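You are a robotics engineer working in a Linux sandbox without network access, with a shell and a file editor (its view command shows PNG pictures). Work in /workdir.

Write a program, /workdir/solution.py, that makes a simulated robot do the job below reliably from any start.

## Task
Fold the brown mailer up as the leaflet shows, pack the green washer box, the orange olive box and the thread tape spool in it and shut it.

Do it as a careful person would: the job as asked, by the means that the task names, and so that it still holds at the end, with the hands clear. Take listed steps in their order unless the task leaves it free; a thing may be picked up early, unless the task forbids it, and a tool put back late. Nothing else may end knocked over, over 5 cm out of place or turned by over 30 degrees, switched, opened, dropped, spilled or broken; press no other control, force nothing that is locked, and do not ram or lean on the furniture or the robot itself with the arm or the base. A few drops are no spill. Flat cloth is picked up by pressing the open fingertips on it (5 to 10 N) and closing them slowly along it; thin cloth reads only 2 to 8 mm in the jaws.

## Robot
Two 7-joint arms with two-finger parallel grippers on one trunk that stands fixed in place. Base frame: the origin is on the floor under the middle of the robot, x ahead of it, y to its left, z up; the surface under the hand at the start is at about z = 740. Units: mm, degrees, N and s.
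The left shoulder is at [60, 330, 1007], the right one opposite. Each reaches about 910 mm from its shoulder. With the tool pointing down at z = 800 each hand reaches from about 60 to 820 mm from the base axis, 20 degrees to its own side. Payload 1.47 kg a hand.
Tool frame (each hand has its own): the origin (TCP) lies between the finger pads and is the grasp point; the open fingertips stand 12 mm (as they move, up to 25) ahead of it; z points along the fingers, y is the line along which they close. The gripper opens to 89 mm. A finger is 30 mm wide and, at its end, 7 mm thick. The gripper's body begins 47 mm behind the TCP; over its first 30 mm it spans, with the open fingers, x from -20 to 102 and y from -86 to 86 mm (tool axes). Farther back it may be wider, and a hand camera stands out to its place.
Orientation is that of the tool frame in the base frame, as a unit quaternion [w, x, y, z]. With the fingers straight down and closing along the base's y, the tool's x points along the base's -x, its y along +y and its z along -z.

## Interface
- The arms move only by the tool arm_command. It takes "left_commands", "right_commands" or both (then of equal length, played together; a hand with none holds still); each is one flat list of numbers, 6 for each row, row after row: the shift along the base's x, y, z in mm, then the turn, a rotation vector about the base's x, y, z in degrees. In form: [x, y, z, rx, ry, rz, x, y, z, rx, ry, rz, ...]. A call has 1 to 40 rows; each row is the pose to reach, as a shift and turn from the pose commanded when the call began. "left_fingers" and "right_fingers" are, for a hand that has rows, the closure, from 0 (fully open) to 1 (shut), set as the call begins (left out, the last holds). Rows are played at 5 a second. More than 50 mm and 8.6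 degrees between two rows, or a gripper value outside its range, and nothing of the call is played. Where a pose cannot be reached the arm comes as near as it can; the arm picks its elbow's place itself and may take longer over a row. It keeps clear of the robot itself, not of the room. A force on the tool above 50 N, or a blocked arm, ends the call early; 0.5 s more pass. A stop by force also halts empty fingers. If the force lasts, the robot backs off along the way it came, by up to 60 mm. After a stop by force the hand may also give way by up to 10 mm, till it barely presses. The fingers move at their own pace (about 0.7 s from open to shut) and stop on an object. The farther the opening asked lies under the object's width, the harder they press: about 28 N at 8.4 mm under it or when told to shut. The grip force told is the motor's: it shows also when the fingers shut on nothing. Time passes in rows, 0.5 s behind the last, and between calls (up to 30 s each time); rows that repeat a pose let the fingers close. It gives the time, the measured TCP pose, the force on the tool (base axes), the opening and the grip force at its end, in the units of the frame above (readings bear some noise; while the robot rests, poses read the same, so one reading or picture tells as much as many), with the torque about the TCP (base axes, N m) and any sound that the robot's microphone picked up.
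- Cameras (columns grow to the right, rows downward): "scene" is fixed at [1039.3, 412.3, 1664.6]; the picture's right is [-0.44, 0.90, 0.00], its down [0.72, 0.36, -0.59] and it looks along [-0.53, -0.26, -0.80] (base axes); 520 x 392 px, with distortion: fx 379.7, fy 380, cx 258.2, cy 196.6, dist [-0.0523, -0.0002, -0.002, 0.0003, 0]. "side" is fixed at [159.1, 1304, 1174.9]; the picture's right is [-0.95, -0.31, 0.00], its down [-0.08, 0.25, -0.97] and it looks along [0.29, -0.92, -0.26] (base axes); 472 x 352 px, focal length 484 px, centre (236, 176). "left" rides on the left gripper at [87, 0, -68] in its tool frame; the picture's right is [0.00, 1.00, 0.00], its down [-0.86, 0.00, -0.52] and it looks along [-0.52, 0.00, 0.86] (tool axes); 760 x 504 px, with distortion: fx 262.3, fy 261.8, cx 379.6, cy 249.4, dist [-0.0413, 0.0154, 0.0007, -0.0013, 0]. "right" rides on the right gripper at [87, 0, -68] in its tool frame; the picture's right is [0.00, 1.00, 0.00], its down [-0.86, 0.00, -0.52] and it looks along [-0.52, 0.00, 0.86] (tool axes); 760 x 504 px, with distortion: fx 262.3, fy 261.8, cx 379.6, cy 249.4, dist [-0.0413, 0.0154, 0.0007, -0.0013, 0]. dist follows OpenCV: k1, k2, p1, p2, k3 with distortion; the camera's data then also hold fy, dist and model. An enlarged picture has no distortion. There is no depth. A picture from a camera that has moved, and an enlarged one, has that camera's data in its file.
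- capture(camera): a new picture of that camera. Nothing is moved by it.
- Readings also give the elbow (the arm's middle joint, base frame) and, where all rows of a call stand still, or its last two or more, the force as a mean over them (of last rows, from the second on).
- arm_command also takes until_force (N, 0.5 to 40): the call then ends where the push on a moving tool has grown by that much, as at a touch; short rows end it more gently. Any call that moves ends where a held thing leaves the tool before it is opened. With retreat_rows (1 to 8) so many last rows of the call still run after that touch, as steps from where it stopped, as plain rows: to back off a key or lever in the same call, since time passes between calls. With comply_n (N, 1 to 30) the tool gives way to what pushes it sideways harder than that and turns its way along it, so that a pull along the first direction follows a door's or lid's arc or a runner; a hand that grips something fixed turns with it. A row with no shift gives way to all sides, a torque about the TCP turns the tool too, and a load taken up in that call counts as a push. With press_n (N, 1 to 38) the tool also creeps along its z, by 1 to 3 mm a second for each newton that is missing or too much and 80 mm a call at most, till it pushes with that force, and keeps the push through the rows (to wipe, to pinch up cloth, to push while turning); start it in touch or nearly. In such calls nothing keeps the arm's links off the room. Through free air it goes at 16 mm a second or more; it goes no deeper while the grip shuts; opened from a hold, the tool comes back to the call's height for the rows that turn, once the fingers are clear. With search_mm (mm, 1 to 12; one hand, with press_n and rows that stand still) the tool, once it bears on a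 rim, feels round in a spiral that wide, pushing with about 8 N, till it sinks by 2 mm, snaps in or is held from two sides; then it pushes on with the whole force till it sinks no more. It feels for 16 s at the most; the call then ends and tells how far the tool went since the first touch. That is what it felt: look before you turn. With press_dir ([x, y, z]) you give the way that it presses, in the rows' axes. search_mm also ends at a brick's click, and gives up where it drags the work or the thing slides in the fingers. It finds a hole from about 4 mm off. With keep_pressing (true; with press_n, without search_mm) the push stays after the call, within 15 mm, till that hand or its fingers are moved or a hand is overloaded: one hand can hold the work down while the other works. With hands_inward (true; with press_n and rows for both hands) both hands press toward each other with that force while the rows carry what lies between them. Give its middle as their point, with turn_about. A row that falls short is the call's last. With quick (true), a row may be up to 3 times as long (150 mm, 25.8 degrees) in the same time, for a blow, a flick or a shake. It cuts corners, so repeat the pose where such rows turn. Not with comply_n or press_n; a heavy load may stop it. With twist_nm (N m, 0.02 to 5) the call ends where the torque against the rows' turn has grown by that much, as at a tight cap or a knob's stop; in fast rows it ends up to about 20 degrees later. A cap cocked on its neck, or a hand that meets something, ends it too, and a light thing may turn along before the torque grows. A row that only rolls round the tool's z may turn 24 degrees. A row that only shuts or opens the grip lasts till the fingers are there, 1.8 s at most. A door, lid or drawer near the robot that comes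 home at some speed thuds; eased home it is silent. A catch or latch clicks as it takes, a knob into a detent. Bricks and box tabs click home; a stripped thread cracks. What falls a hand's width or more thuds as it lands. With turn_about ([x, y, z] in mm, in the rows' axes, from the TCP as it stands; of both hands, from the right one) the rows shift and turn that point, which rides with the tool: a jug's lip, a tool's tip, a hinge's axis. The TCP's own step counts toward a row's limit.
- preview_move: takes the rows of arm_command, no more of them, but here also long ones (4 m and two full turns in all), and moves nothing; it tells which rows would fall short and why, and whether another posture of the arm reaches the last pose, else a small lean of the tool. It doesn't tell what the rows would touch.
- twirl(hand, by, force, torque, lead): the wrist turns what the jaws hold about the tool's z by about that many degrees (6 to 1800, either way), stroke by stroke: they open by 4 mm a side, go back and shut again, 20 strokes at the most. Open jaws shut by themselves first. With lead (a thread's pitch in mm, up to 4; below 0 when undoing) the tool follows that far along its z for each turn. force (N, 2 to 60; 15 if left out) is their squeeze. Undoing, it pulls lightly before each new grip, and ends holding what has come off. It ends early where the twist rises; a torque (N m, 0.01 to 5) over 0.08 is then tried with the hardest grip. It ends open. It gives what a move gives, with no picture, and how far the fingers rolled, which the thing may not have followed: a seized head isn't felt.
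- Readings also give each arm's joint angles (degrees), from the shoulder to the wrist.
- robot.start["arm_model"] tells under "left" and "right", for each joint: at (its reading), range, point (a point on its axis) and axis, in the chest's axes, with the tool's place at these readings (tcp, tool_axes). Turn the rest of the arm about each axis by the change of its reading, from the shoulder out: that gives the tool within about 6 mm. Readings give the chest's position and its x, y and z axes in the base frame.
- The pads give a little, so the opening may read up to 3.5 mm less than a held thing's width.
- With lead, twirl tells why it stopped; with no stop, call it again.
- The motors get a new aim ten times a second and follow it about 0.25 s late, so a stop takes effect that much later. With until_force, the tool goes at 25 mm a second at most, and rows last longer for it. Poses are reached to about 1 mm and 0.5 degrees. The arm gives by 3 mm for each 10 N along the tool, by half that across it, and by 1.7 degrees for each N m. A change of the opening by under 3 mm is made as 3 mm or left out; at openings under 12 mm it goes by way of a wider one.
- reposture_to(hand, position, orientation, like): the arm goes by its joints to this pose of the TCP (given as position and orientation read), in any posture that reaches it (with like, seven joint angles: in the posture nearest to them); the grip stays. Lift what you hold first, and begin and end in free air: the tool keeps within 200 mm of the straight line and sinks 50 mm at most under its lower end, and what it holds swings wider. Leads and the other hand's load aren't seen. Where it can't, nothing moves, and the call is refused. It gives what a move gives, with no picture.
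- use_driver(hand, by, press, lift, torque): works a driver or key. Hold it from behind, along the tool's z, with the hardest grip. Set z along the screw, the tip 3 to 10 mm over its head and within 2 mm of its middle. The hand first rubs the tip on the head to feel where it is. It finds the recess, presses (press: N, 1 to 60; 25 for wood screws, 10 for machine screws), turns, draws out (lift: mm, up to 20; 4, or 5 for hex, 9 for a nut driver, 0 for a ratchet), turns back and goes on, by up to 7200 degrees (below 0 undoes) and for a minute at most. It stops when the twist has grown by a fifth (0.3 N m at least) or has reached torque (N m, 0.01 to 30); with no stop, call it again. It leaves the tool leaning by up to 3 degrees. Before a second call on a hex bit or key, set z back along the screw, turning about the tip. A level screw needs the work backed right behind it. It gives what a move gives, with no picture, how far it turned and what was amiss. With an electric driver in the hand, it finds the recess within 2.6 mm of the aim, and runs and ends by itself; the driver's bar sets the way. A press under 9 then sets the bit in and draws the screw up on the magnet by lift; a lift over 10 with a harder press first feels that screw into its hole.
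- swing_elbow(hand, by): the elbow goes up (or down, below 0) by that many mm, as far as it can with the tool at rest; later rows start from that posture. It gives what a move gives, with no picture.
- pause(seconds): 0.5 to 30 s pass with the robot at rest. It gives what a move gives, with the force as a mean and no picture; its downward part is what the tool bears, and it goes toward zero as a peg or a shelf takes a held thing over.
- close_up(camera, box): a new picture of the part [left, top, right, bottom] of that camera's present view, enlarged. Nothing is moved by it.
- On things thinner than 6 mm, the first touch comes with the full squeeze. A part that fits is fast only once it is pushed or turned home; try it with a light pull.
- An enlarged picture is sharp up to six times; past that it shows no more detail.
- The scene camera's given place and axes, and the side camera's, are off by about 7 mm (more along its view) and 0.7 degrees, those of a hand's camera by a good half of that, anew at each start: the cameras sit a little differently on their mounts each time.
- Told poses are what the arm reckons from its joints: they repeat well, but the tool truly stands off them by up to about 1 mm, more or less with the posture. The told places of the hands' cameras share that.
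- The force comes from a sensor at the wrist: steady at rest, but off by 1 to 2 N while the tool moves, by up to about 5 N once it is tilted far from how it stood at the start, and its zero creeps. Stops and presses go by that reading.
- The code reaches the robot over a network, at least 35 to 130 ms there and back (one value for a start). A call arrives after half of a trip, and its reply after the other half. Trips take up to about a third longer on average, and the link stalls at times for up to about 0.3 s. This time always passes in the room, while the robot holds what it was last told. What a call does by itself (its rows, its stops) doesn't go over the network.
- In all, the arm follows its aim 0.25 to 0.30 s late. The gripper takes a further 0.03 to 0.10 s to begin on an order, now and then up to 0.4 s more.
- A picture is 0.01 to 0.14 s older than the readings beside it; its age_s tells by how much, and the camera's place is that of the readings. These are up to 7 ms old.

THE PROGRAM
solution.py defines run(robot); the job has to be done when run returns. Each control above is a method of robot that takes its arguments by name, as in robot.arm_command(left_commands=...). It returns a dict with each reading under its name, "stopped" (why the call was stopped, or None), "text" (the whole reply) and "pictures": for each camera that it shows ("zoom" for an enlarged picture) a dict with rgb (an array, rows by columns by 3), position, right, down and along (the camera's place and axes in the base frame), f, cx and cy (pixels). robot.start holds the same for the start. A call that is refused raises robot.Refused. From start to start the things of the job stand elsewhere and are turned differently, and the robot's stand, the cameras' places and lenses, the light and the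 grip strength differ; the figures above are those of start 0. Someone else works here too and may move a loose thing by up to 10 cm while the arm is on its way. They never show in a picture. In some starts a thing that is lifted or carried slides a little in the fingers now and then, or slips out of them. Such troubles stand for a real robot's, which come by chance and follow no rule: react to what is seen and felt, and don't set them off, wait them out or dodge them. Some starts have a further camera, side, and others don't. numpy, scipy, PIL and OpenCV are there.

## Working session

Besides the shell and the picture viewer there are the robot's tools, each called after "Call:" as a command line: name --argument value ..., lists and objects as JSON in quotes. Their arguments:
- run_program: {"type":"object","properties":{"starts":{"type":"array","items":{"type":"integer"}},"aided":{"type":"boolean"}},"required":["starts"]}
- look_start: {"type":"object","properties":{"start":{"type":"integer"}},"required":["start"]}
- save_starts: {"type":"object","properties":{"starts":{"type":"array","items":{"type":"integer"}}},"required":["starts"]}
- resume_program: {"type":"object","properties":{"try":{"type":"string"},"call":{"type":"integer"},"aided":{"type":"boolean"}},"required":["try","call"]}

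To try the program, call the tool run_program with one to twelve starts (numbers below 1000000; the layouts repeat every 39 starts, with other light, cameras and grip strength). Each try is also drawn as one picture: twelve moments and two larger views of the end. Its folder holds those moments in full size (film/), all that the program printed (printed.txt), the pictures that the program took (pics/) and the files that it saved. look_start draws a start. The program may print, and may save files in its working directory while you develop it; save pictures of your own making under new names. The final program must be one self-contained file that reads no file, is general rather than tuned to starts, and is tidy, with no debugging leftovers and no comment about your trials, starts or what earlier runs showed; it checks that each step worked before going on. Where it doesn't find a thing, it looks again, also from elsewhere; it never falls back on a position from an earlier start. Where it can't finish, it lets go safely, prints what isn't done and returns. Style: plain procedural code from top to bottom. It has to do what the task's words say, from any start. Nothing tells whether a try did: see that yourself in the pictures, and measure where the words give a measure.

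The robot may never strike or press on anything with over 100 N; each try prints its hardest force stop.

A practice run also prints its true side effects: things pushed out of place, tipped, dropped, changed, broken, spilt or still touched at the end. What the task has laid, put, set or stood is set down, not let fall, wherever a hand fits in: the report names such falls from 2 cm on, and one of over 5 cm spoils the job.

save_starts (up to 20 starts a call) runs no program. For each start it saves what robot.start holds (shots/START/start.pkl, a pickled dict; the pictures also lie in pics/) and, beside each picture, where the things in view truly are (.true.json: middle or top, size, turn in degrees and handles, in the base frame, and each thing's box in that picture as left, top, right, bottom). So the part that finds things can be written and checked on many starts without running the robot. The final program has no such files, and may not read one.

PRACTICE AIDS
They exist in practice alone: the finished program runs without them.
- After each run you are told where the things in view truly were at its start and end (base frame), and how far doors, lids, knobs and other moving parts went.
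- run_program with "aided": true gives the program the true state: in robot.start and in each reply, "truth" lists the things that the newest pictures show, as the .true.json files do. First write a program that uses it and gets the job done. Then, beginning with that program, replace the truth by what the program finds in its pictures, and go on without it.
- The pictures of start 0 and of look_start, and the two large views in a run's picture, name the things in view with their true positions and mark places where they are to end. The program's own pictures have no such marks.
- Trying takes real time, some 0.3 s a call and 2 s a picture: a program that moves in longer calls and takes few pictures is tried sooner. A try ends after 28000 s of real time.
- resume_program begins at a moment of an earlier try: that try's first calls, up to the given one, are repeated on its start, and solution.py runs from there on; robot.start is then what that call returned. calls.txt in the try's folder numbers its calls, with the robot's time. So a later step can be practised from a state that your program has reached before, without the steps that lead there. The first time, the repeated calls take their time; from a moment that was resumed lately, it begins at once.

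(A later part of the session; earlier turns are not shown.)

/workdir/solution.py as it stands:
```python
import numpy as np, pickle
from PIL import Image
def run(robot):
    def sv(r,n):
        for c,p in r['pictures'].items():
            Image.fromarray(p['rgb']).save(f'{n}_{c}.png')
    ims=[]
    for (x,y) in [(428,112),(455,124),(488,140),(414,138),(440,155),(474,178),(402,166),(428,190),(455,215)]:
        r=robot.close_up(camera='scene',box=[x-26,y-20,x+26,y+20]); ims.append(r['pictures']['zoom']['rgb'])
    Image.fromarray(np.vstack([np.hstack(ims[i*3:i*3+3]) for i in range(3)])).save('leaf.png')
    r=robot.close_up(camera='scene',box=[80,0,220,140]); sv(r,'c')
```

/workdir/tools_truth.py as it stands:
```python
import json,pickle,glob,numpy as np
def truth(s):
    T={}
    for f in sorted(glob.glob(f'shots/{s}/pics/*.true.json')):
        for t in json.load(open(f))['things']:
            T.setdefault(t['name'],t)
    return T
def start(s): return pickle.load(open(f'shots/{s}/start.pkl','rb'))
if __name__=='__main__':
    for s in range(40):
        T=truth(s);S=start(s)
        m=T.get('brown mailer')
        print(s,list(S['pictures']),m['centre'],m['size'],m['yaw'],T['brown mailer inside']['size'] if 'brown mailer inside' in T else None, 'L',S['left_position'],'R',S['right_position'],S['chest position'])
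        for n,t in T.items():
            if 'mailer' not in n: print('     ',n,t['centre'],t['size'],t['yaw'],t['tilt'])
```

View /workdir/runs/004_start4/leaf.png

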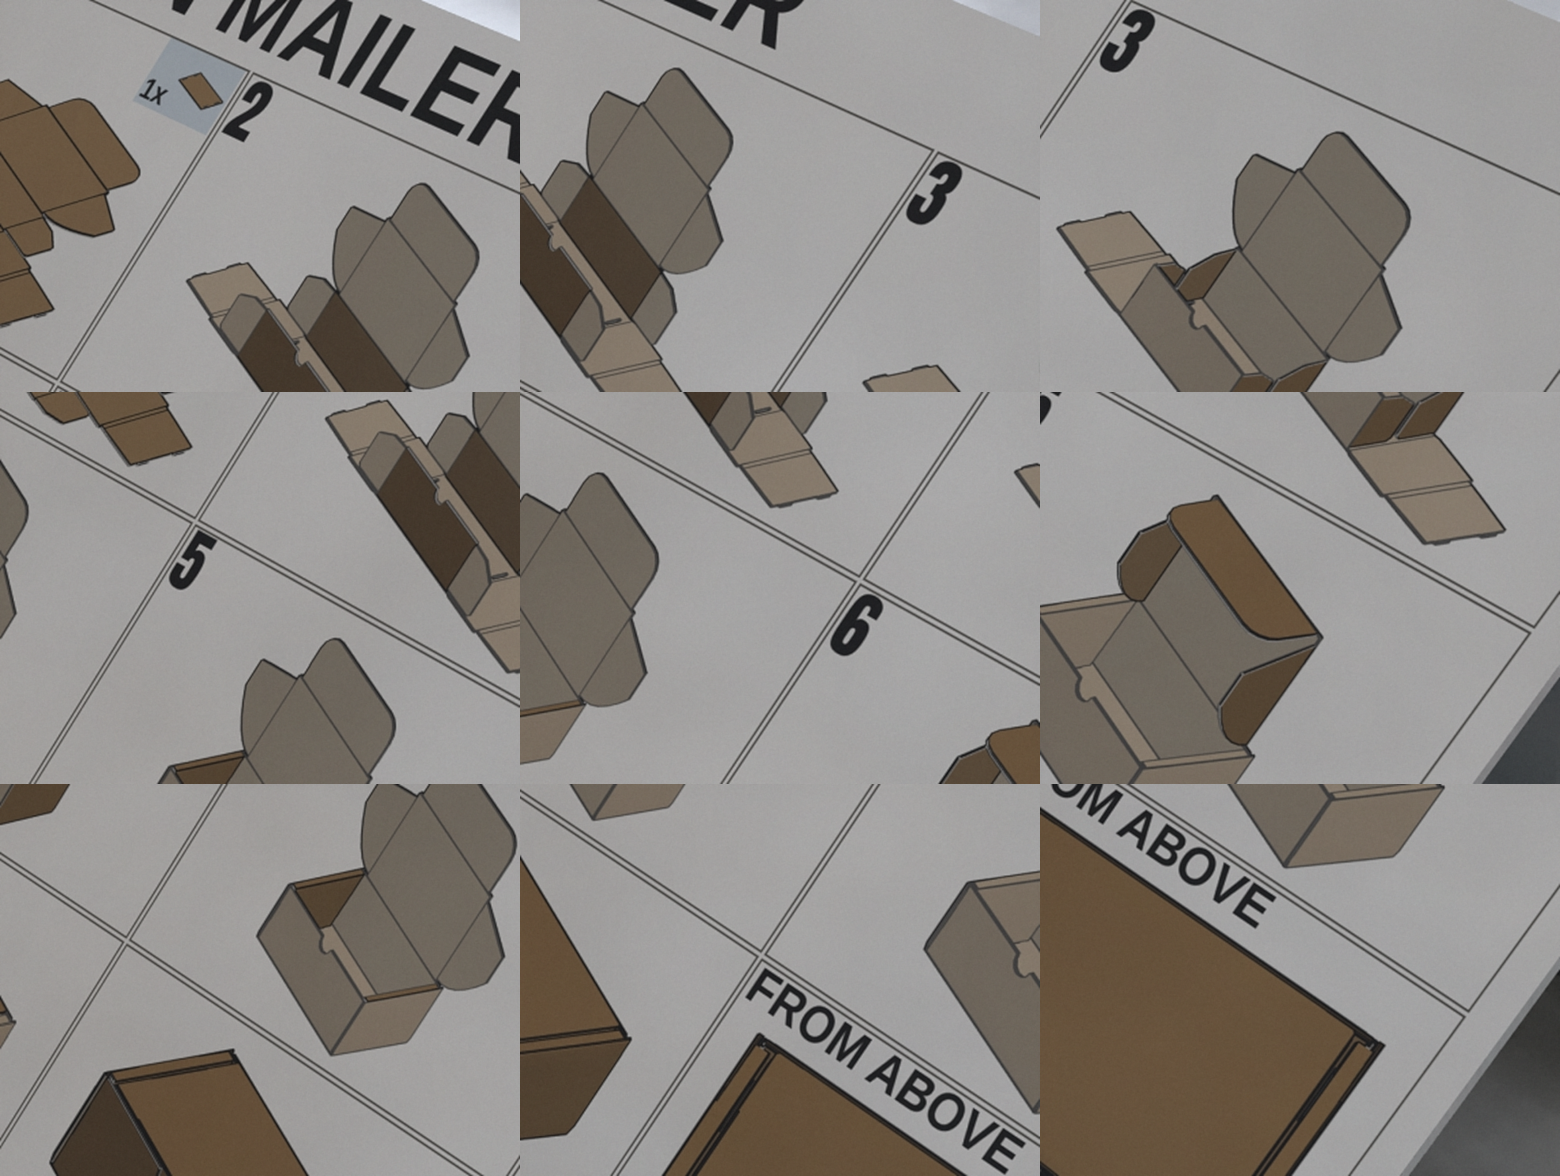

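View /workdir/runs/004_start4/c_zoom.png

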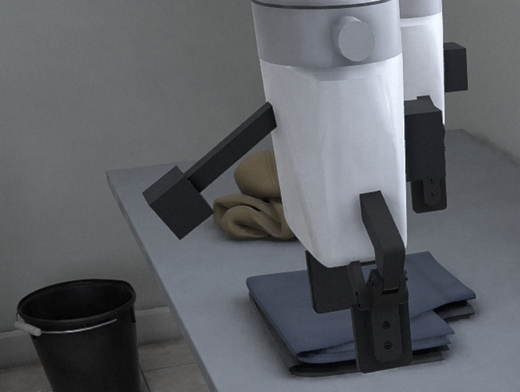

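View /workdir/v/scene1.png

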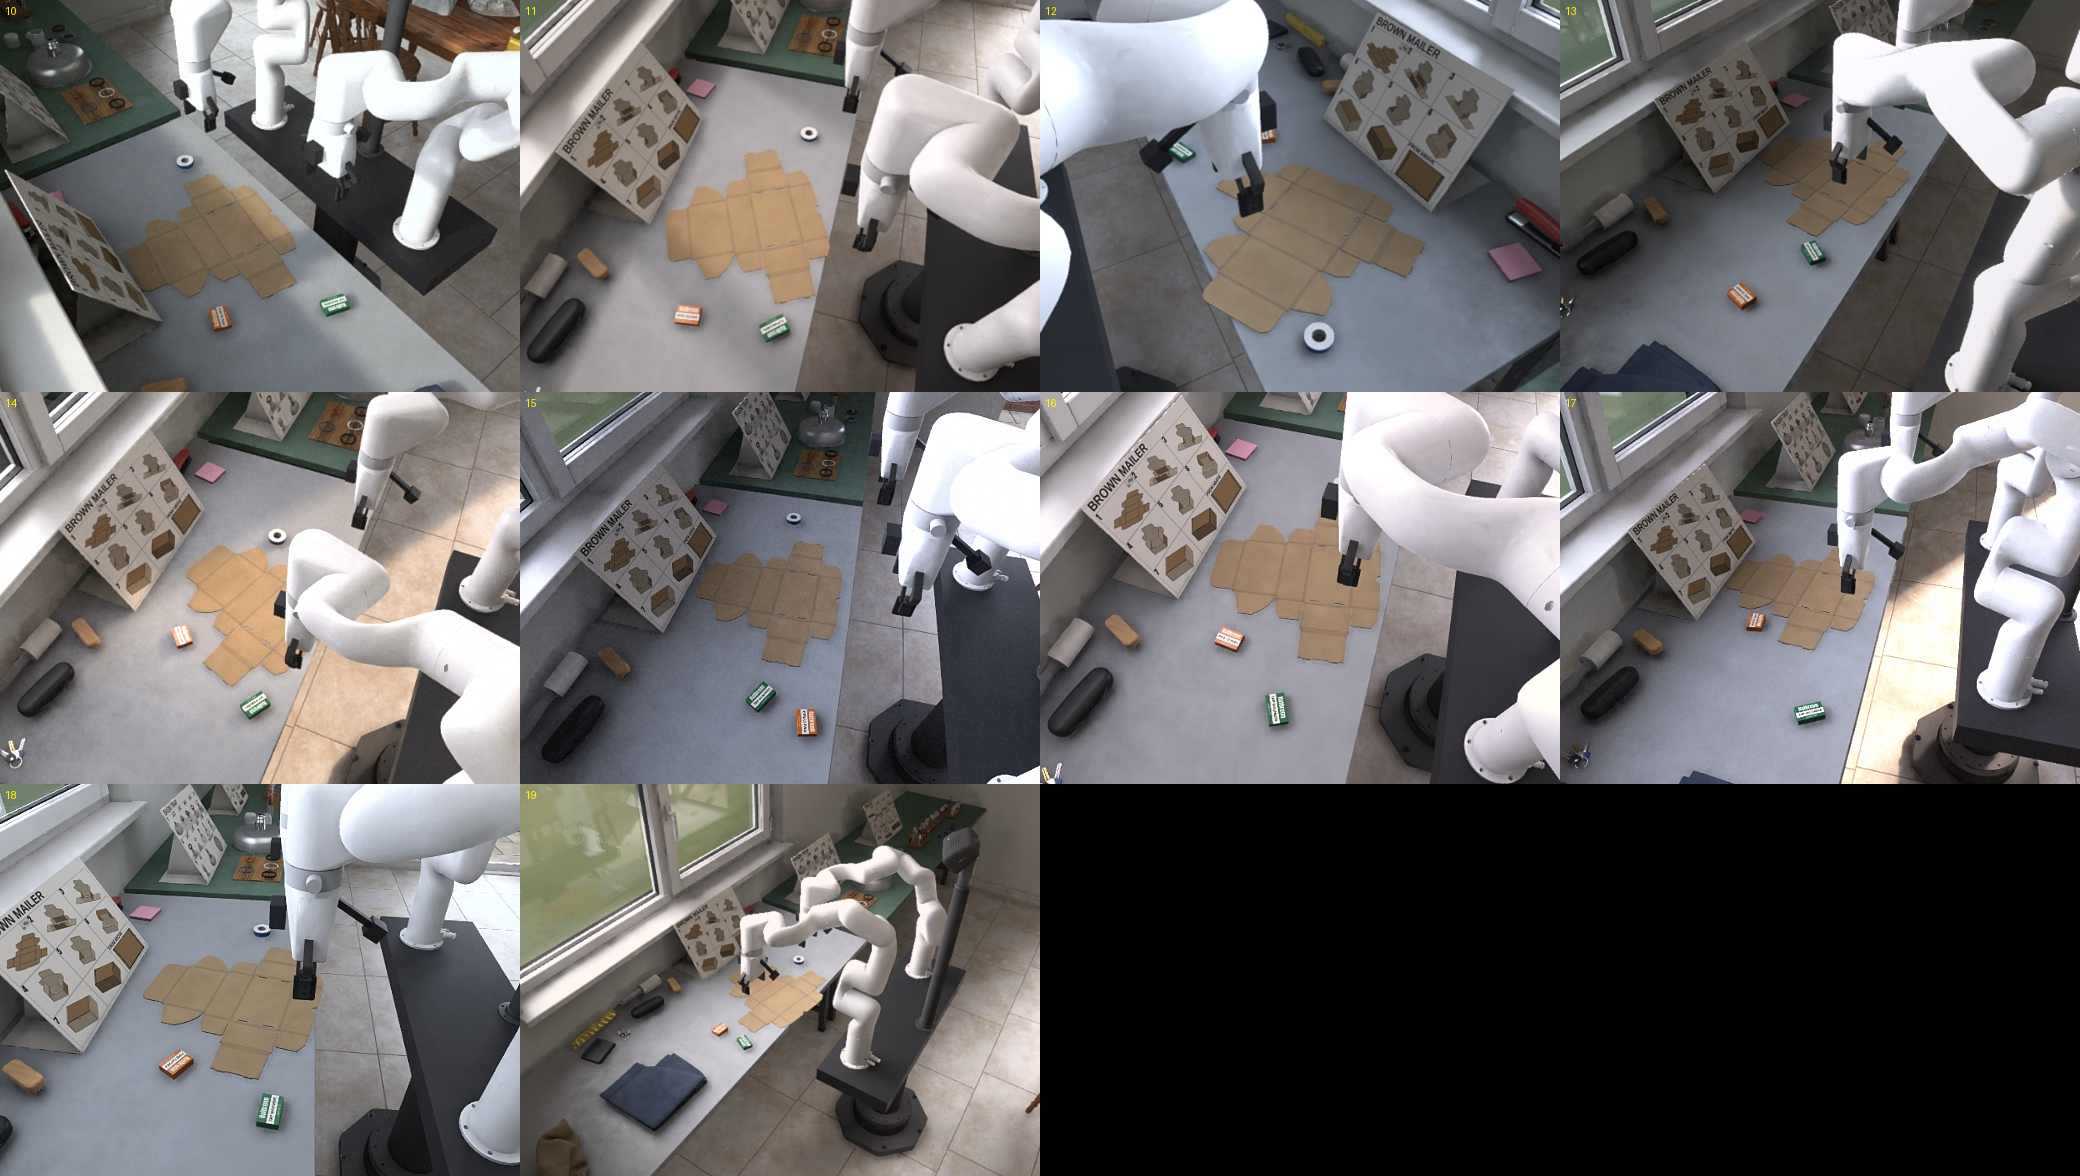

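```bash
cd /workdir; pip list 2>/dev/null; which gcc g++ cc; python3 -c "
from tools_truth import *
for s in range(39):
    S=start(s);m=truth(s)['brown mailer'];print(s,m['centre'][:2],m['yaw'],S['pictures']['scene']['position'],round(S['pictures']['scene']['f']),S['pictures']['side']['position'],S['pictures']['right']['rgb'].shape,S['pictures']['right']['f'],S['pictures']['left']['f'])
"
```

```text
0 [509.0, 78.0] -107.0 [1039.3  412.3 1664.6] 380 [ 159.1 1304.  1174.9] (504, 760, 3) 262.3 262.3
1 [626.0, -73.0] 91.0 [ 466.9  610.3 1407.7] 452 [ 406.9 -945.8 1177.1] (504, 760, 3) 262.3 262.3
2 [604.0, 66.0] -24.0 [  84.4 -817.9 1603.7] 501 [ -96.  1182.3 1160.4] (504, 760, 3) 262.3 262.3
3 [549.0, -19.0] -109.0 [ 163.1  798.6 1718.7] 501 [   59.5 -1064.   1407.1] (504, 760, 3) 262.3 262.3
4 [531.0, 43.0] -119.0 [ 210.5 -722.4 1353.2] 435 [  -66.1 -1436.8  1467.8] (504, 760, 3) 262.3 262.3
5 [505.0, -24.0] -111.0 [ 242.7  504.1 1498.3] 413 [ -121.  -1348.5  1466.1] (504, 760, 3) 262.3 262.3
6 [520.0, -64.0] -102.0 [ 372.4 -676.2 1462.1] 402 [  -8.9 1027.1 1168. ] (504, 760, 3) 262.3 262.3
7 [558.0, 92.0] -106.0 [  88.8 -892.8 1591.4] 501 [ 417.4 -845.7 1082. ] (504, 760, 3) 262.3 262.3
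8 [489.0, 69.0] -85.0 [ 266.8 -490.3 1441.8] 480 [ 181.6  844.1 1037.9] (504, 760, 3) 262.3 262.3
9 [480.0, 69.0] -88.0 [ 827.9 -251.3 1577.4] 359 [ 141.2  830.4 1184.4] (504, 760, 3) 262.3 262.3
10 [453.0, 20.0] -97.0 [ 956.5  800.  1771.4] 501 [  66.   821.1 1118.8] (504, 760, 3) 262.3 262.3
11 [589.0, 102.0] -63.0 [ 443.6  605.6 1630.8] 377 [  27.9  768.  1079.3] (504, 760, 3) 262.3 262.3
12 [640.0, -28.0] 121.0 [ 283.2 -620.4 1483.2] 458 [ 182.3  788.7 1141.8] (504, 760, 3) 262.3 262.3
13 [546.0, -107.0] -98.0 [  82.5  909.1 1625.8] 501 [  -59.9 -1018.2  1251.3] (504, 760, 3) 262.3 262.3
14 [555.0, -43.0] -109.0 [ 301.8  655.8 1874.3] 501 [ 542.8 -840.6 1228.8] (504, 760, 3) 262.3 262.3
15 [592.0, -126.0] -89.0 [ 494.6  540.9 1514.1] 341 [ 405.4 -942.6 1193.9] (504, 760, 3) 262.3 262.3
16 [484.0, 11.0] -81.0 [ 375.6  609.4 1586.3] 409 [  234.5 -1081.6  1385.7] (504, 760, 3) 262.3 262.3
17 [560.0, 77.0] -94.0 [ 285.  1184.9 1639.3] 501 [ 355.3 -730.4 1213.8] (504, 760, 3) 262.3 262.3
18 [501.0, 13.0] -100.0 [ 434.6  780.9 1384.4] 413 [  62.7 -692.3 1245.4] (504, 760, 3) 262.3 262.3
19 [487.0, 201.0] -100.0 [-414.  1596.7 2235.4] 501 [ -62.9  821.8 1145.6] (504, 760, 3) 262.3 262.3
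20 [497.0, -89.0] -114.0 [   7.9  973.5 2087.5] 501 [ 266.7 -986.5 1081.7] (504, 760, 3) 262.3 262.3
21 [667.0, 11.0] 123.0 [ 327.7 -650.7 1899.6] 501 [ 191.9 -723.1 1111.1] (504, 760, 3) 262.3 262.3
22 [535.0, 79.0] -97.0 [ 940.4  562.5 1535.2] 410 [ 119.4  778.7 1169.3] (504, 760, 3) 262.3 262.3
23 [512.0, 35.0] -63.0 [ 309.8  639.4 1472.5] 397 [ 190.5 -676.3 1192.7] (504, 760, 3) 262.3 262.3
24 [517.0, -69.0] -105.0 [ 205.9 -646.9 1411.1] 454 [ 370.2  737.9 1194.5] (504, 760, 3) 262.3 262.3
25 [492.0, 127.0] -71.0 [ 824.2 -243.8 1599.8] 356 [  84.8 -565.2 1120.8] (504, 760, 3) 262.3 262.3
26 [441.0, 74.0] -111.0 [ 200.1 -702.3 1361.8] 444 [  25.4  760.1 1125.3] (504, 760, 3) 262.3 262.3
27 [489.0, 117.0] -101.0 [ 281.9 -889.8 1519.4] 501 [ 202.9  861.  1268.5] (504, 760, 3) 262.3 262.3
28 [545.0, 220.0] 129.0 [ 308.6 -685.5 1393.8] 466 [ 259.2  980.1 1162.2] (504, 760, 3) 262.3 262.3
29 [602.0, -3.0] -54.0 [ 378.6  950.4 1674. ] 501 [ 438.4 -821.6 1169.9] (504, 760, 3) 262.3 262.3
30 [422.0, 22.0] -98.0 [  33.9 -673.  1433. ] 501 [  31.6  832.3 1117.3] (504, 760, 3) 262.3 262.3
31 [626.0, 163.0] 103.0 [  207.1 -1147.5  1831. ] 501 [ -64.6 -824.9 1311.8] (504, 760, 3) 262.3 262.3
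32 [457.0, 11.0] -118.0 [ -88.1 1024.9 2075. ] 501 [  86.2  806.9 1053.3] (504, 760, 3) 262.3 262.3
33 [572.0, 18.0] 148.0 [ 227.7 -795.  1374.7] 420 [ 128.3  802.4 1186.5] (504, 760, 3) 262.3 262.3
34 [414.0, 20.0] -99.0 [ -79.6  615.5 1418.1] 436 [  140.  -1093.3  1192.7] (504, 760, 3) 262.3 262.3
35 [622.0, 32.0] 134.0 [    7.3 -1051.1  1569.2] 501 [ 128.5  762.7 1285.8] (504, 760, 3) 262.3 262.3
36 [451.0, -115.0] -76.0 [ 351.  -871.5 1350.1] 470 [ 175.6  724.5 1124.3] (504, 760, 3) 262.3 262.3
37 [545.0, 115.0] -83.0 [ 157.5 -553.7 1387.4] 425 [ 458.6  997.9 1250.9] (504, 760, 3) 262.3 262.3
38 [545.0, 97.0] -84.0 [ 465.1  641.4 1517.7] 358 [  403.8 -1096.6  1168.5] (504, 760, 3) 262.3 262.3which: no gcc in (/usr/local/sbin:/usr/local/bin:/usr/sbin:/usr/bin:/sbin:/bin)
which: no g++ in (/usr/local/sbin:/usr/local/bin:/usr/sbin:/usr/bin:/sbin:/bin)
which: no cc in (/usr/local/sbin:/usr/local/bin:/usr/sbin:/usr/bin:/sbin:/bin)
```

```bash
cd /workdir; cat > lib0.py <<'E'
import numpy as np, cv2, pickle
from PIL import Image
from scipy.spatial.transform import Rotation as Rot
S={}
HANDS=('left','right')
def pose(p,R):
    T=np.eye(4);T[:3,:3]=R;T[:3,3]=p;return T
def rot(v): return Rot.from_rotvec(np.asarray(v,float),degrees=True).as_matrix()
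def rv(R): return Rot.from_matrix(R).as_rotvec(degrees=True)
def unit(v):
    v=np.asarray(v,float);return v/np.linalg.norm(v)
def read(r,h):
    q=r[h+'_orientation'];return pose(r[h+'_position'],Rot.from_quat([q[1],q[2],q[3],q[0]]).as_matrix())
def init(robot):
    S['robot']=robot;S['r']=robot.start;S['n']=0
    S['cmd']={h:read(robot.start,h) for h in HANDS}
    S['sheet']=[]
def between(A,B,t):
    return pose(A[:3,3]+(B[:3,3]-A[:3,3])*t,rot(rv(B[:3,:3]@A[:3,:3].T)*t)@A[:3,:3])
def steps(A,B,mm,deg):
    return max(np.linalg.norm(B[:3,3]-A[:3,3])/mm,np.linalg.norm(rv(B[:3,:3]@A[:3,:3].T))/deg)
def move(paths,mm=40,deg=8,fingers={},hold=0,log=None,**kw):
    paths={h:([p] if isinstance(p,np.ndarray) else list(p)) for h,p in paths.items()}
    n=max(len(p) for p in paths.values())
    for h in paths: paths[h]=[S['cmd'][h]]+paths[h]+[paths[h][-1]]*(n-len(paths[h]))
    rows={h:[] for h in paths}
    for i in range(n):
        k=max(1,int(np.ceil(max(steps(p[i],p[i+1],mm,deg) for p in paths.values())-1e-6)))
        for h,p in paths.items(): rows[h]+=[between(p[i],p[i+1],(j+1)/k) for j in range(k)]
    for h in rows: rows[h]+=[rows[h][-1]]*hold
    N=len(rows[h]);i=0
    while i<N:
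        j=min(N,i+40)
        for h in rows:
            for k in range(i,j):
                if np.linalg.norm(rv(rows[h][k][:3,:3]@S['cmd'][h][:3,:3].T))>165: j=k;break
        a=dict(kw)
        for h in rows:
            C=S['cmd'][h]
            a[h+'_commands']=[round(float(x),3) for T in rows[h][i:j] for x in (*(T[:3,3]-C[:3,3]),*rv(T[:3,:3]@C[:3,:3].T))]
            if h in fingers and i==0: a[h+'_fingers']=float(fingers[h])
        r=S['robot'].arm_command(**a);S['r']=r
        for h in rows:
            S['cmd'][h]=read(r,h) if (r['stopped'] or 'press_n' in kw or 'comply_n' in kw) else rows[h][j-1]
        extra=[l for l in r['text'].split('\n') if not l.startswith(('time','left_','right_','chest'))]
        if extra or r['stopped']: print('   !!',r['stopped'],extra)
        if r['stopped']: break
        i=j
    if log is not None: show(log,list(rows))
    return r
def show(tag,hands=HANDS):
    r=S['r'];M=S.get('M',np.eye(4));Mi=np.linalg.inv(M);s=f"{tag} t={r['time']}"
    for h in hands:
        T=read(r,h);tip=(Mi@T@[0,0,25,1])[:3];F=Mi[:3,:3]@np.array(r.get(h+'_mean force',r[h+'_wrist_force']))
        s+=f" | {h[0]} tip {np.round(tip,1)} err {np.round(Mi[:3,:3]@(T[:3,3]-S['cmd'][h][:3,3]),1)} {np.linalg.norm(rv(T[:3,:3]@S['cmd'][h][:3,:3].T)):.1f}d F {np.round(F,1)} op {r[h+'_opening']}"
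    print(s)
def tool(tip,z,x,ahead=25):
    z=unit(z);x=np.asarray(x,float);x=unit(x-z*(x@z))
    return S['M']@pose(np.asarray(tip,float)-ahead*z,np.column_stack([x,np.cross(z,x),z]))
def project(c,P):
    P=np.asarray(P,float)-c['position'];d=P@c['along'];x=P@c['right']/d;y=P@c['down']/d
    if 'dist' in c:
        k1,k2,p1,p2,k3=c['dist'];r2=x*x+y*y;g=1+k1*r2+k2*r2**2+k3*r2**3
        x,y=x*g+2*p1*x*y+p2*(r2+2*x*x),y*g+p1*(r2+2*y*y)+2*p2*x*y
    return np.stack([c['cx']+c['f']*x,c['cy']+c.get('fy',c['f'])*y],-1)
def short(n):
    return ''.join(w[0].upper() if w in('left','right') else w[:2] for w in n.split()[2:])
def angles(rs):
    T={}
    for r in rs:
        for t in r.get('truth',[]): T[t['name']]=t
    print('   ANG',' '.join(f"{short(n)}={t['now']:.0f}" for n,t in sorted(T.items()) if 'now' in t),[(t['centre'],t['yaw'],t['tilt']) for n,t in T.items() if n=='brown mailer'])
    return T
def snap(tag='',at=(0,0,30),size=170,cams=('scene','side')):
    rs=[]
    for cam in cams:
        c=S['cams'][cam];P=(S['M']@[*at,1])[:3];u,v=project(c,P);w=size*c['f']/((P-c['position'])@c['along'])
        H,W=c['rgb'].shape[:2]
        r=S['robot'].close_up(camera=cam,box=[float(max(0,u-w)),float(max(0,v-w*.75)),float(min(W,u+w)),float(min(H,v+w*.75))]);rs.append(r)
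        add(r['pictures']['zoom']['rgb'],tag)
    print('snap',tag);return angles(rs)
def add(im,tag):
    im=cv2.resize(np.ascontiguousarray(im),(480,360),interpolation=cv2.INTER_AREA);cv2.putText(im,tag,(4,16),0,.55,(255,255,0),1);S['sheet'].append(im)
    L=S['sheet'];c=min(4,len(L));L=L+[L[0]*0]*(-len(L)%c)
    Image.fromarray(np.vstack([np.hstack(L[i:i+c]) for i in range(0,len(L),c)])).save('sheet.png')
def hsnap(h,tag=''):
    r=S['robot'].capture(camera=h);add(r['pictures'][h]['rgb'],tag);print('hsnap',tag);return angles([r])
def frame(x,y,yaw): return pose([x,y,740],rot([0,0,yaw]))
def setup(robot,start,xyyaw=None):
    init(robot);S['cams']=pickle.load(open(f'/workdir/shots/{start}/start.pkl','rb'))['pictures']
    np.set_printoptions(suppress=True,linewidth=200)
    S['M']=frame(*xyyaw)
E
cat > mk.sh <<'E'
#!/bin/bash
cat "$@" > /workdir/solution.py; python3 -m py_compile /workdir/solution.py
E
chmod +x mk.sh
cat > e1.py <<'E'
def run(robot):
    setup(robot,16,(484,11,-81))
    P=[]
    move({'left':pose([400,450,1050],rot([0,180,0]))})
    for (x,y,yaw) in [(0,0,0),(150,0,0),(-150,0,0),(0,180,0),(0,60,90),(0,60,-90)]:
        a=np.radians(yaw);d=np.array([np.sin(a),-np.cos(a),0])
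        move({'right':tool(np.array([x,y,190])-60*d,[0,0,-1],d)},fingers={'right':0},log='at')
        r=robot.capture(camera='right');P.append((r['pictures']['right'],read(S['r'],'right')))
        r=robot.close_up(camera='right',box=[190,0,570,252]);P.append((r['pictures']['zoom'],read(S['r'],'right')))
    pickle.dump(P,open('P.pkl','wb'))
    move({'right':tool([150,-30,60],[0,0,-1],[0,-1,0])},fingers={'right':1},log='at')
    snap('closed',at=(150,-30,120),size=130)
    move({'right':tool([150,-30,60],[0,0,-1],[1,0,0])},fingers={'right':1},log='at')
    snap('closed',at=(150,-30,120),size=130)
    move({'right':tool([0,0,10],[0,0,-1],[0,-1,0])},log='at')
    r=move({'right':tool([0,0,-5],[0,0,-1],[0,-1,0])},mm=1,until_force=3,log='touch')
    print(r['text'])
    robot.pause(seconds=1)
    move({'right':S['cmd']['right']},hold=3,log='still')
    move({'right':tool([0,0,30],[0,0,-1],[0,-1,0])},log='up')
E
./mk.sh lib0.py e1.py
```

```text
(no output)
```

Call:
run_program --starts '[16]' --aided true

```text
start 16: the program ran to its end; ended at 39 s after 31 calls; force stops 0; side effects: none; picture: runs/005_start16/film.png
truly, at the start (base frame, mm): brown mailer middle [484.0, 11.0, 741.0], turned -81.0 degrees; green washer box middle [501.0, 378.0, 748.0], turned 117.0 degrees; brown mailer inside top [488.0, 11.0, 743.0], turned -81.0 degrees; orange olive box middle [654.0, 259.0, 748.0], turned 175.0 degrees; thread tape spool middle [534.0, -312.0, 748.0], turned 70.0 degrees; brown mailer right front ear middle [414.0, -118.0, 741.0], turned to -0.0 degrees (shut 90.0, open 0.0); brown mailer front wall middle [394.0, -4.0, 741.0], turned to 0.0 degrees (shut 90.0, open 0.0); brown mailer right outer wall middle [505.0, -116.0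, 741.0], turned to -0.0 degrees (shut 90.0, open 0.0); brown mailer left inner wall middle [451.0, 211.0, 741.0], turned to 0.0 degrees (shut 90.0, open 0.0); brown mailer left wall top middle [457.0, 174.0, 741.0], turned to 0.0 degrees (shut 90.0, open 0.0); brown mailer right wall top middle [511.0, -153.0, 741.0], turned to 0.0 degrees (shut 90.0, open 0.0); brown mailer left outer wall middle [463.0, 137.0, 741.0], turned to -0.0 degrees (shut 90.0, open 0.0); brown mailer left front ear middle [376.0, 109.0, 741.0], turned to -0.0 degrees (shut 90.0, open 0.0); brown mailer right inner wall middle [517.0, -190.0, 741.0], turned to 0.0 degrees (shut 90.0, open 0.0); brown mailer left back ear middle [553.0, 139.0, 741.0], turned to 0.0 degrees (shut 90.0, open 0.0); brown mailer right back ear middle [591.0, -88.0, 741.0], turned to 0.0 degrees (shut 90.0, open 0.0)
truly, at the end (base frame, mm): brown mailer middle [484.0, 11.0, 741.0], turned -81.0 degrees; green washer box middle [501.0, 378.0, 748.0], turned 117.0 degrees; brown mailer inside top [488.0, 11.0, 743.0], turned -81.0 degrees; orange olive box middle [654.0, 259.0, 748.0], turned 175.0 degrees; thread tape spool middle [534.0, -312.0, 748.0], turned 70.0 degrees; brown mailer front wall middle [394.0, -4.0, 741.0], turned to 0.0 degrees (shut 90.0, open 0.0); brown mailer back wall middle [574.0, 26.0, 741.0], turned to -0.0 degrees (shut 90.0, open 0.0); brown mailer right outer wall middle [505.0, -116.0, 741.0], turned to -0.0 degrees (shut 90.0, open 0.0); brown mailer left outer wall middle [463.0, 137.0, 742.0], turned to 0.0 degrees (shut 90.0, open 0.0); brown mailer right front ear middle [414.0, -118.0, 741.0], turned to -0.0 degrees (shut 90.0, open 0.0); brown mailer right back ear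 middle [591.0, -88.0, 741.0], turned to -0.0 degrees (shut 90.0, open 0.0); brown mailer left front ear middle [376.0, 109.0, 741.0], turned to 0.0 degrees (shut 90.0, open 0.0); brown mailer left back ear middle [553.0, 139.0, 741.0], turned to 0.0 degrees (shut 90.0, open 0.0); brown mailer right wall top middle [511.0, -153.0, 741.0], turned to 0.0 degrees (shut 90.0, open 0.0); brown mailer left wall top middle [457.0, 174.0, 742.0], turned to -0.0 degrees (shut 90.0, open 0.0); brown mailer lid middle [662.0, 40.0, 741.0], turned to 0.0 degrees (shut 90.0, open 0.0)
truly, parts that move: brown mailer right front ear turns from 90 (shut) to 0 (open) degrees: -0 at the start, -0 to -0 on the way, -0 at the end; brown mailer front wall turns from 90 (shut) to 0 (open) degrees: 0 at the start, 0 to 0 on the way, 0 at the end; brown mailer right outer wall turns from 90 (shut) to 0 (open) degrees: -0 at the start, -0 to -0 on the way, -0 at the end; brown mailer left inner wall turns from 90 (shut) to 0 (open) degrees: 0 at the start, 0 to 0 on the way, -0 at the end; brown mailer left wall top turns from 90 (shut) to 0 (open) degrees: 0 at the start, 0 to 0 on the way, -0 at the end; brown mailer right wall top turns from 90 (shut) to 0 (open) degrees: 0 at the start, 0 to 0 on the way, 0 at the end; brown mailer left outer wall turns from 90 (shut) to 0 (open) degrees: -0 at the start, -0 to -0 on the way, 0 at the end; brown mailer left front ear turns from 90 (shut) to 0 (open) degrees: -0 at the start, -0 to -0 on the way, 0 at the end

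at t=23.7 | r tip [  55.2 -126.2   60. ] err [-94.7 -96.3   0. ] 15.7d F [ 0.2 -0.2  0.4] op 0.0
snap closed
   ANG bawa=-0 frwa=0 Lbaea=0 Lfrea=-0 Louwa=-0 Lwato=0 Rbaea=0 Rfrea=-0 Rinwa=0 Rouwa=-0 Rwato=0 [([484.0, 11.0, 741.0], -81.0, 0)]
   !! None ["right joints allow a turn about the tool's z of: [340.0, 0.0]"]
at t=27.3 | r tip [  55.2 -126.1   59.5] err [-94.7 -96.1  -0.5] 15.5d F [ 0.2 -0.3  0.2] op 0.0
snap closed
   ANG bawa=-0 frwa=0 Lbaea=0 Lfrea=-0 Louwa=-0 Lwato=0 Rbaea=0 Rfrea=-0 Rinwa=0 Rouwa=-0 Rwato=0 [([484.0, 11.0, 741.0], -81.0, 0)]
   !! None ["right joints allow a turn about the tool's z of: [250.0, -100.0]"]
at t=31.4 | r tip [-94.5 -96.5   9.7] err [-94.4 -96.4  -0.3] 15.8d F [-0.1  0.2  0.5] op 0.0
   !! stopped in row 11 (right hand): the force on the tool changed by as much as was asked; the commanded pose now lies on the row's line, as far along as the tool got ["right joints allow a turn about the tool's z of: [250.0, -100.0]", "stopped in row 11 (right hand): the force on the tool changed by as much as was asked; the commanded pose now lies on the row's line, as far along as the tool got"]
touch t=34.2 | r tip [-94.6 -95.9   2.2] err [0. 0. 0.] 0.0d F [0.2 0.2 1. ] op 0.0
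time: 34.2
left_position: [399.7, 449.9, 1050.0]
left_orientation: [0.0, 0.001, 1.0, -0.001]
left_wrist_force: [-0.3, -0.3, 0.2]
left_wrist_torque: [0.04, -0.03, 0.0]
left_opening: 88.8
left_finger_force: 0.1
left_joint angles: [65.6, -57.3, -53.1, 122.0, -42.8, 98.2, -157.7]
left_elbow: [3.0, 556.8, 1192.1]
right_position: [374.5, 89.4, 767.2]
right_orientation: [0.0, 0.057, 0.998, 0.001]
right_wrist_force: [0.2, -0.2, 1.0]
right_wrist_torque: [0.03, 0.02, 0.01]
right_opening: 0.0
right_finger_force: 20.1
right_joint angles: [-11.0, 97.2, 95.5, 109.7, -95.0, 97.5, -75.4]
right_elbow: [356.1, -334.0, 975.0]
right joints allow a turn about the tool's z of: [250.0, -100.0]
chest position: [0.1, -0.1, 1006.9]
chest axes: [[1.0, 0.0, 0.0], [0.0, 1.0, 0.0], [0.0, 0.0, 1.0]]
stopped in row 11 (right hand): the force on the tool changed by as much as was asked; the commanded pose now lies on the row's line, as far along as the tool got
   !! None ["right joints allow a turn about the tool's z of: [250.0, -100.0]"]
still t=37.2 | r tip [-94.6 -95.9   2.2] err [0. 0. 0.] 0.0d F [ 0.3 -0.1  0.5] op 0.0
   !! None ["right joints allow a turn about the tool's z of: [280.0, -60.0]"]
up t=38.9 | r tip [ 0.4 -0.3 29.9] err [ 0.3 -0.2 -0.1] 0.2d F [-0.1 -0.6  0. ] op 0.0
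```

```bash
cd /workdir; head -20 runs/005_start16/printed.txt | cut -c1-400; cat > r1.py <<'E'
from lib0 import *
P=pickle.load(open('runs/005_start16/P.pkl','rb'))
M=frame(484,11,-81)
k=1.2
xs=np.arange(-260,260,1/k);ys=np.arange(320,-150,-1/k)
X,Y=np.meshgrid(xs,ys);W=np.stack([X,Y,X*0+3,X*0+1],-1)@M.T
ims=[]
for c,T in P[::2]:
    uv=project(c,W[...,:3]).astype(np.float32)
    ims.append(cv2.remap(c['rgb'],uv[...,0],uv[...,1],cv2.INTER_LINEAR))
Image.fromarray(np.vstack([np.hstack(ims[:3]),np.hstack(ims[3:])])).save('v/rect.png')
print(P[1][0].keys(),P[1][0]['rgb'].shape,P[1][0]['f'],P[1][0]['cx'],P[1][0]['cy'])
E
python3 r1.py
```

```text
   !! None ["left joints allow a turn about the tool's z of: [50.0, -360.0]"]
   !! None ["right joints allow a turn about the tool's z of: [350.0, -20.0]"]
at t=4.8 | r tip [ -0.4  60.1 190.9] err [-0.4  0.1  0.9] 0.2d F [-0.1 -0.3  0.1] op 88.8
   !! None ["right joints allow a turn about the tool's z of: [360.0, -10.0]"]
at t=7.3 | r tip [150.1  59.9 189.9] err [ 0.1 -0.  -0.1] 0.2d F [ 0.1 -0.2  0.3] op 88.8
   !! None ["right joints allow a turn about the tool's z of: [330.0, -40.0]"]
at t=9.8 | r tip [-149.6   60.1  190.7] err [0.4 0.1 0.7] 0.2d F [ 0.1 -0.1  0.3] op 88.8
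   !! None ['right hand out of reach, approached as far as the arm can: row 2 (row 2: the arm is stretched; short by 9.0 mm and 0.0 degrees)', "right joints allow a turn about the tool's z of: [330.0, -30.0]"]
at t=11.1 | r tip [-104.9  113.   189.7] err [-104.8 -127.    -0.3] 0.2d F [ 0.4 -0.2  0.5] op 88.8
   !! None ['right hand out of reach, approached as far as the arm can: row 11 (row 11: joint 7 at its end (1 is at the shoulder); short by 17.0 mm and 8.0 degrees)', "right joints allow a turn about the tool's z of: [350.0, 0.0]"]
at t=14.3 | r tip [-154.5  -35.1  189.6] err [-94.4 -95.1  -0.4] 15.6d F [ 0.1 -0.1  0.2] op 88.8
   !! None ["right joints allow a turn about the tool's z of: [190.0, -160.0]"]
   !! None ["right joints allow a turn about the tool's z of: [170.0, -180.0]"]
at t=20.4 | r tip [-34.2 -35.9 189.7] err [-94.3 -95.9  -0.3] 15.5d F [ 0.1 -0.1  0.2] op 88.8
   !! None ["right joints allow a turn about the tool's z of: [250.0, -90.0]"]
at t=23.7 | r tip [  55.2 -126.2   60. ] err [-94.7 -96.3   0. ] 15.7d F [ 0.2 -0.2  0.4] op 0.0
snap closed
   ANG bawa=-0 frwa=0 Lbaea=0 Lfrea=-0 Louwa=-0 Lwato=0 Rbaea=0 Rfrea=-0 Rinwa=0 Rouwa=-0 Rwato=0 [([484.0, 11.0, 741.0], -81.0, 0)]
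   !! None ["right joints allow a turn about the tool's z of: [340.0, 0.0]"]
at t=27.3 | r tip [  55.2 -126.1   59.5] err [-94.7 -96.1  -0.5] 15.5d F [ 0.2 -0.3  0.2] op 0.0
dict_keys(['position', 'right', 'down', 'along', 'f', 'cx', 'cy', 'age_s', 'rgb']) (505, 760, 3) 507.8 377.3 499.4
```

View /workdir/v/rect.png

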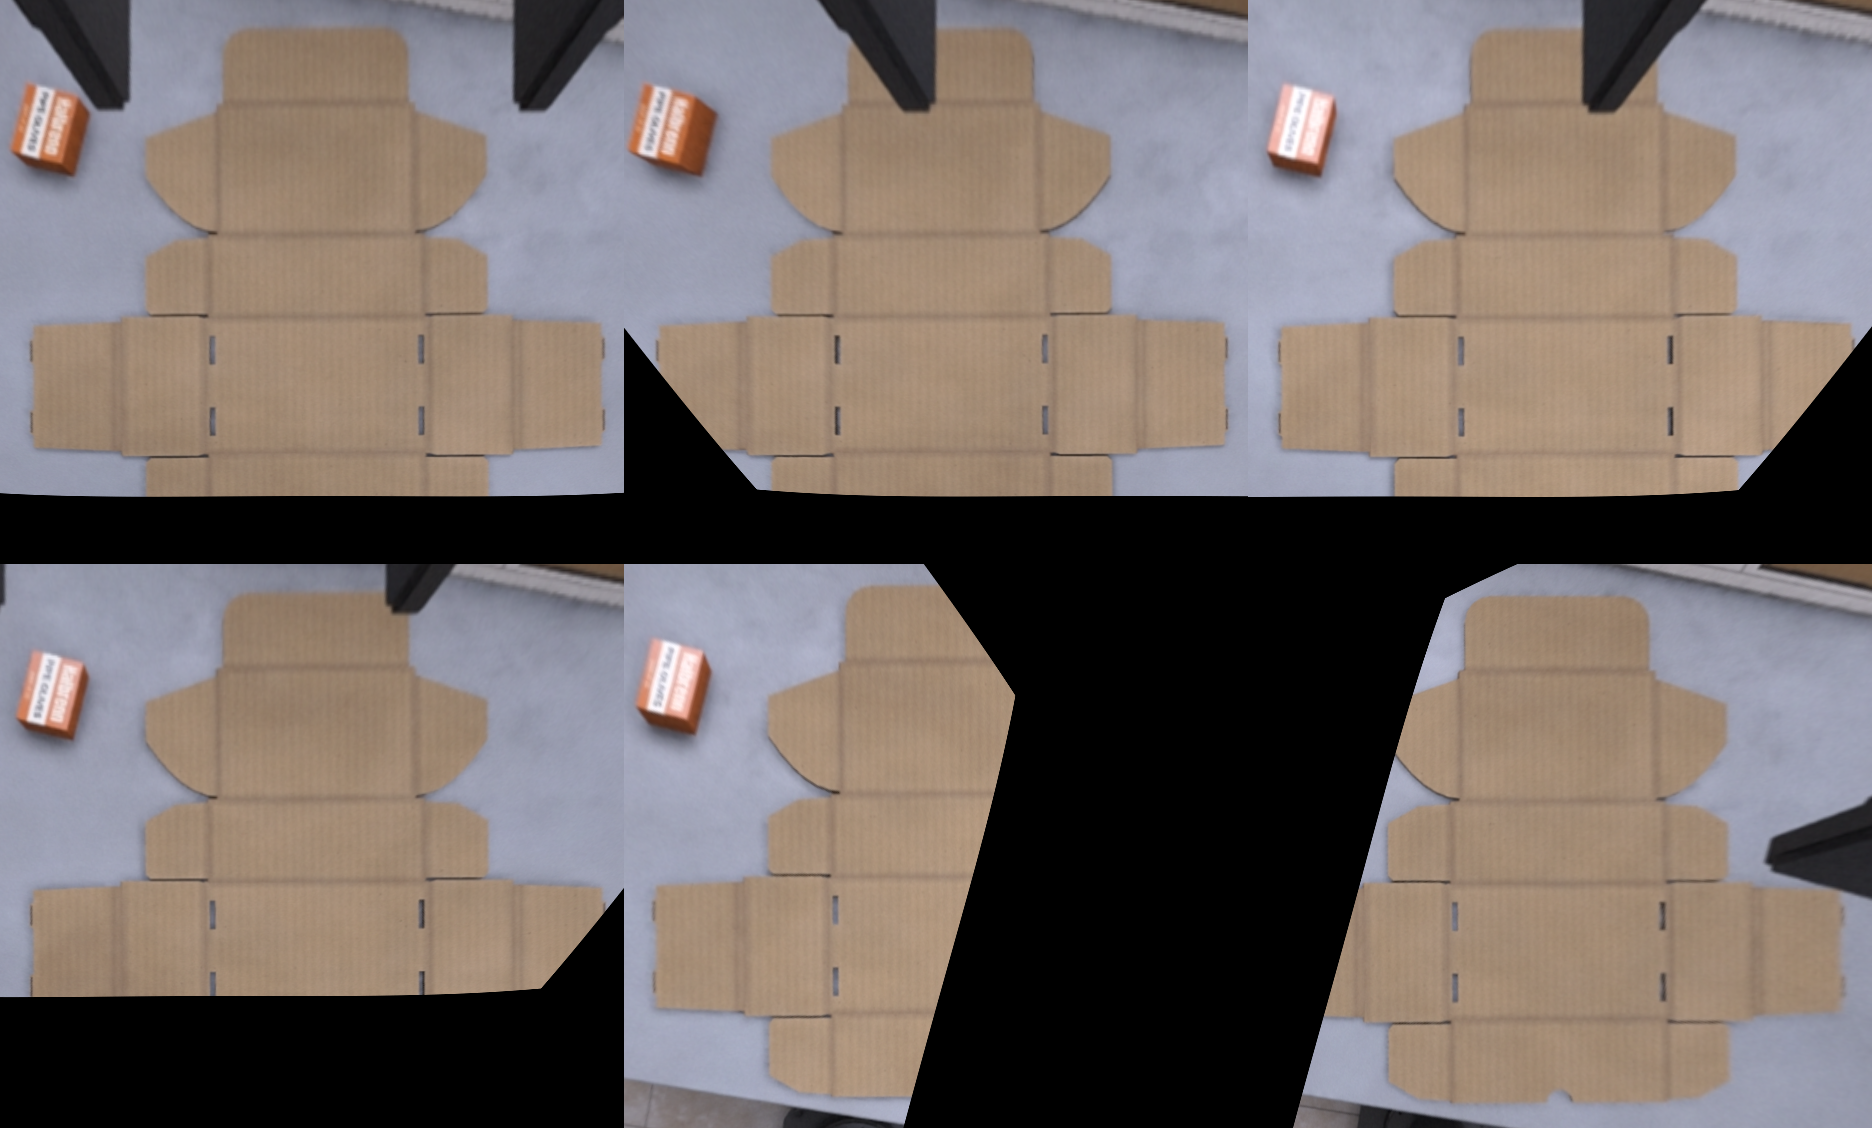

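```bash
cd /workdir; cat > r2.py <<'E'
from lib0 import *
from tools_truth import *
# precise hinge geometry: average truth over all starts in the mailer frame
acc={}
for s in range(39):
    T=truth(s);m=T['brown mailer']
    c=np.array(m['centre'][:2]);
    # refine yaw from far points
    a=np.radians(m['yaw'])
    for n in('brown mailer right inner wall','brown mailer left inner wall'):
        if n in T:
            d=np.array(T[n]['centre'][:2])-c
            if 'left' in n:d=-d
            a=np.arctan2(d[1],d[0])
    R=np.array([[np.cos(a),np.sin(a)],[-np.sin(a),np.cos(a)]])
    for n,t in T.items():
        if 'pivot' in t:
            v=[R@(np.array(t[k][:2])-c) for k in('pivot','centre')]+([R@(np.array(t['handles'][0][:2])-c)] if 'handles' in t else [])
            acc.setdefault(n,[]).append(np.concatenate(v))
for n in sorted(acc): print(n,len(acc[n]),np.round(np.mean(acc[n],0),1))
P=pickle.load(open('runs/005_start16/P.pkl','rb'))
M=frame(484,11,-81)
k=4
xs=np.arange(-20,260,1/k);ys=np.arange(310,-135,-1/k)
X,Y=np.meshgrid(xs,ys);W=np.stack([X,Y,X*0+3,X*0+1],-1)@M.T
out=None
for i in (10,0,1,3):
    c=P[i][0];uv=project(c,W[...,:3]).astype(np.float32)
    im=cv2.remap(c['rgb'],uv[...,0],uv[...,1],cv2.INTER_CUBIC)
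    if i in(10,): continue
    out=im if out is None else np.where(im.sum(-1,keepdims=True)>0,im,out)
Image.fromarray(out).save('v/rect2.png')
ims=[]
xs=np.arange(150,1050,3.);ys=np.arange(750,-750,-3.)
Y,X=np.meshgrid(ys,xs[::-1]);W=np.stack([X,Y,X*0+740],-1)
for s in range(39):
    St=start(s);o=None
    for h in('left','right'):
        c=St['pictures'][h];uv=project(c,W).astype(np.float32)
        im=cv2.remap(c['rgb'],uv[...,0],uv[...,1],cv2.INTER_LINEAR)
        o=im if o is None else np.maximum(o,im)
    cv2.putText(o,str(s),(4,290),0,.7,(255,255,0),2)
    cv2.line(o,(250,0),(250,300),(255,0,0),1);cv2.line(o,(0,183),(500,183),(255,0,0),1)
    ims.append(o)
ims.append(o*0)
Image.fromarray(np.vstack([np.hstack(ims[i:i+5]) for i in range(0,40,5)])).resize((2000,1920)).save('v/tops.png')
E
python3 r2.py
```

```text
brown mailer back wall 29 [ 0.1 56.4  0.1 91. ]
brown mailer front wall 31 [ -0.  -56.5  -0.1 -90.8]
brown mailer left back ear 23 [ -89.9   91.8 -115.1   89.6 -134.4   85.7]
brown mailer left front ear 29 [ -89.9  -91.7 -115.2  -89.6 -134.5  -85.8]
brown mailer left inner wall 30 [-169.     0.  -203.2    0.  -229.4    0. ]
brown mailer left lid wing 12 [ -81.8  178.8 -107.5  180.2 -134.   191. ]
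brown mailer left outer wall 27 [-9.34e+01 -0.00e+00 -1.28e+02  1.00e-01]
brown mailer left wall top 29 [-1.624e+02  0.000e+00 -1.659e+02  1.000e-01]
brown mailer lid 13 [1.000e-01 1.256e+02 1.000e-01 1.804e+02]
brown mailer right back ear 34 [ 90.1  91.6 115.2  89.6 134.5  85.6]
brown mailer right front ear 33 [ 89.8 -91.7 115.1 -89.8 134.4 -85.8]
brown mailer right inner wall 37 [ 1.691e+02 -2.000e-01  2.031e+02 -2.000e-01  2.294e+02 -2.000e-01]
brown mailer right lid wing 19 [ 82.1 178.8 107.8 180.2 134.2 191.1]
brown mailer right outer wall 38 [ 9.320e+01 -1.000e-01  1.281e+02 -1.000e-01]
brown mailer right wall top 38 [ 1.624e+02 -2.000e-01  1.659e+02 -1.000e-01]
brown mailer tuck flap 7 [-1.000e-01  2.350e+02 -1.000e-01  2.662e+02 -1.000e-01  2.893e+02]
```

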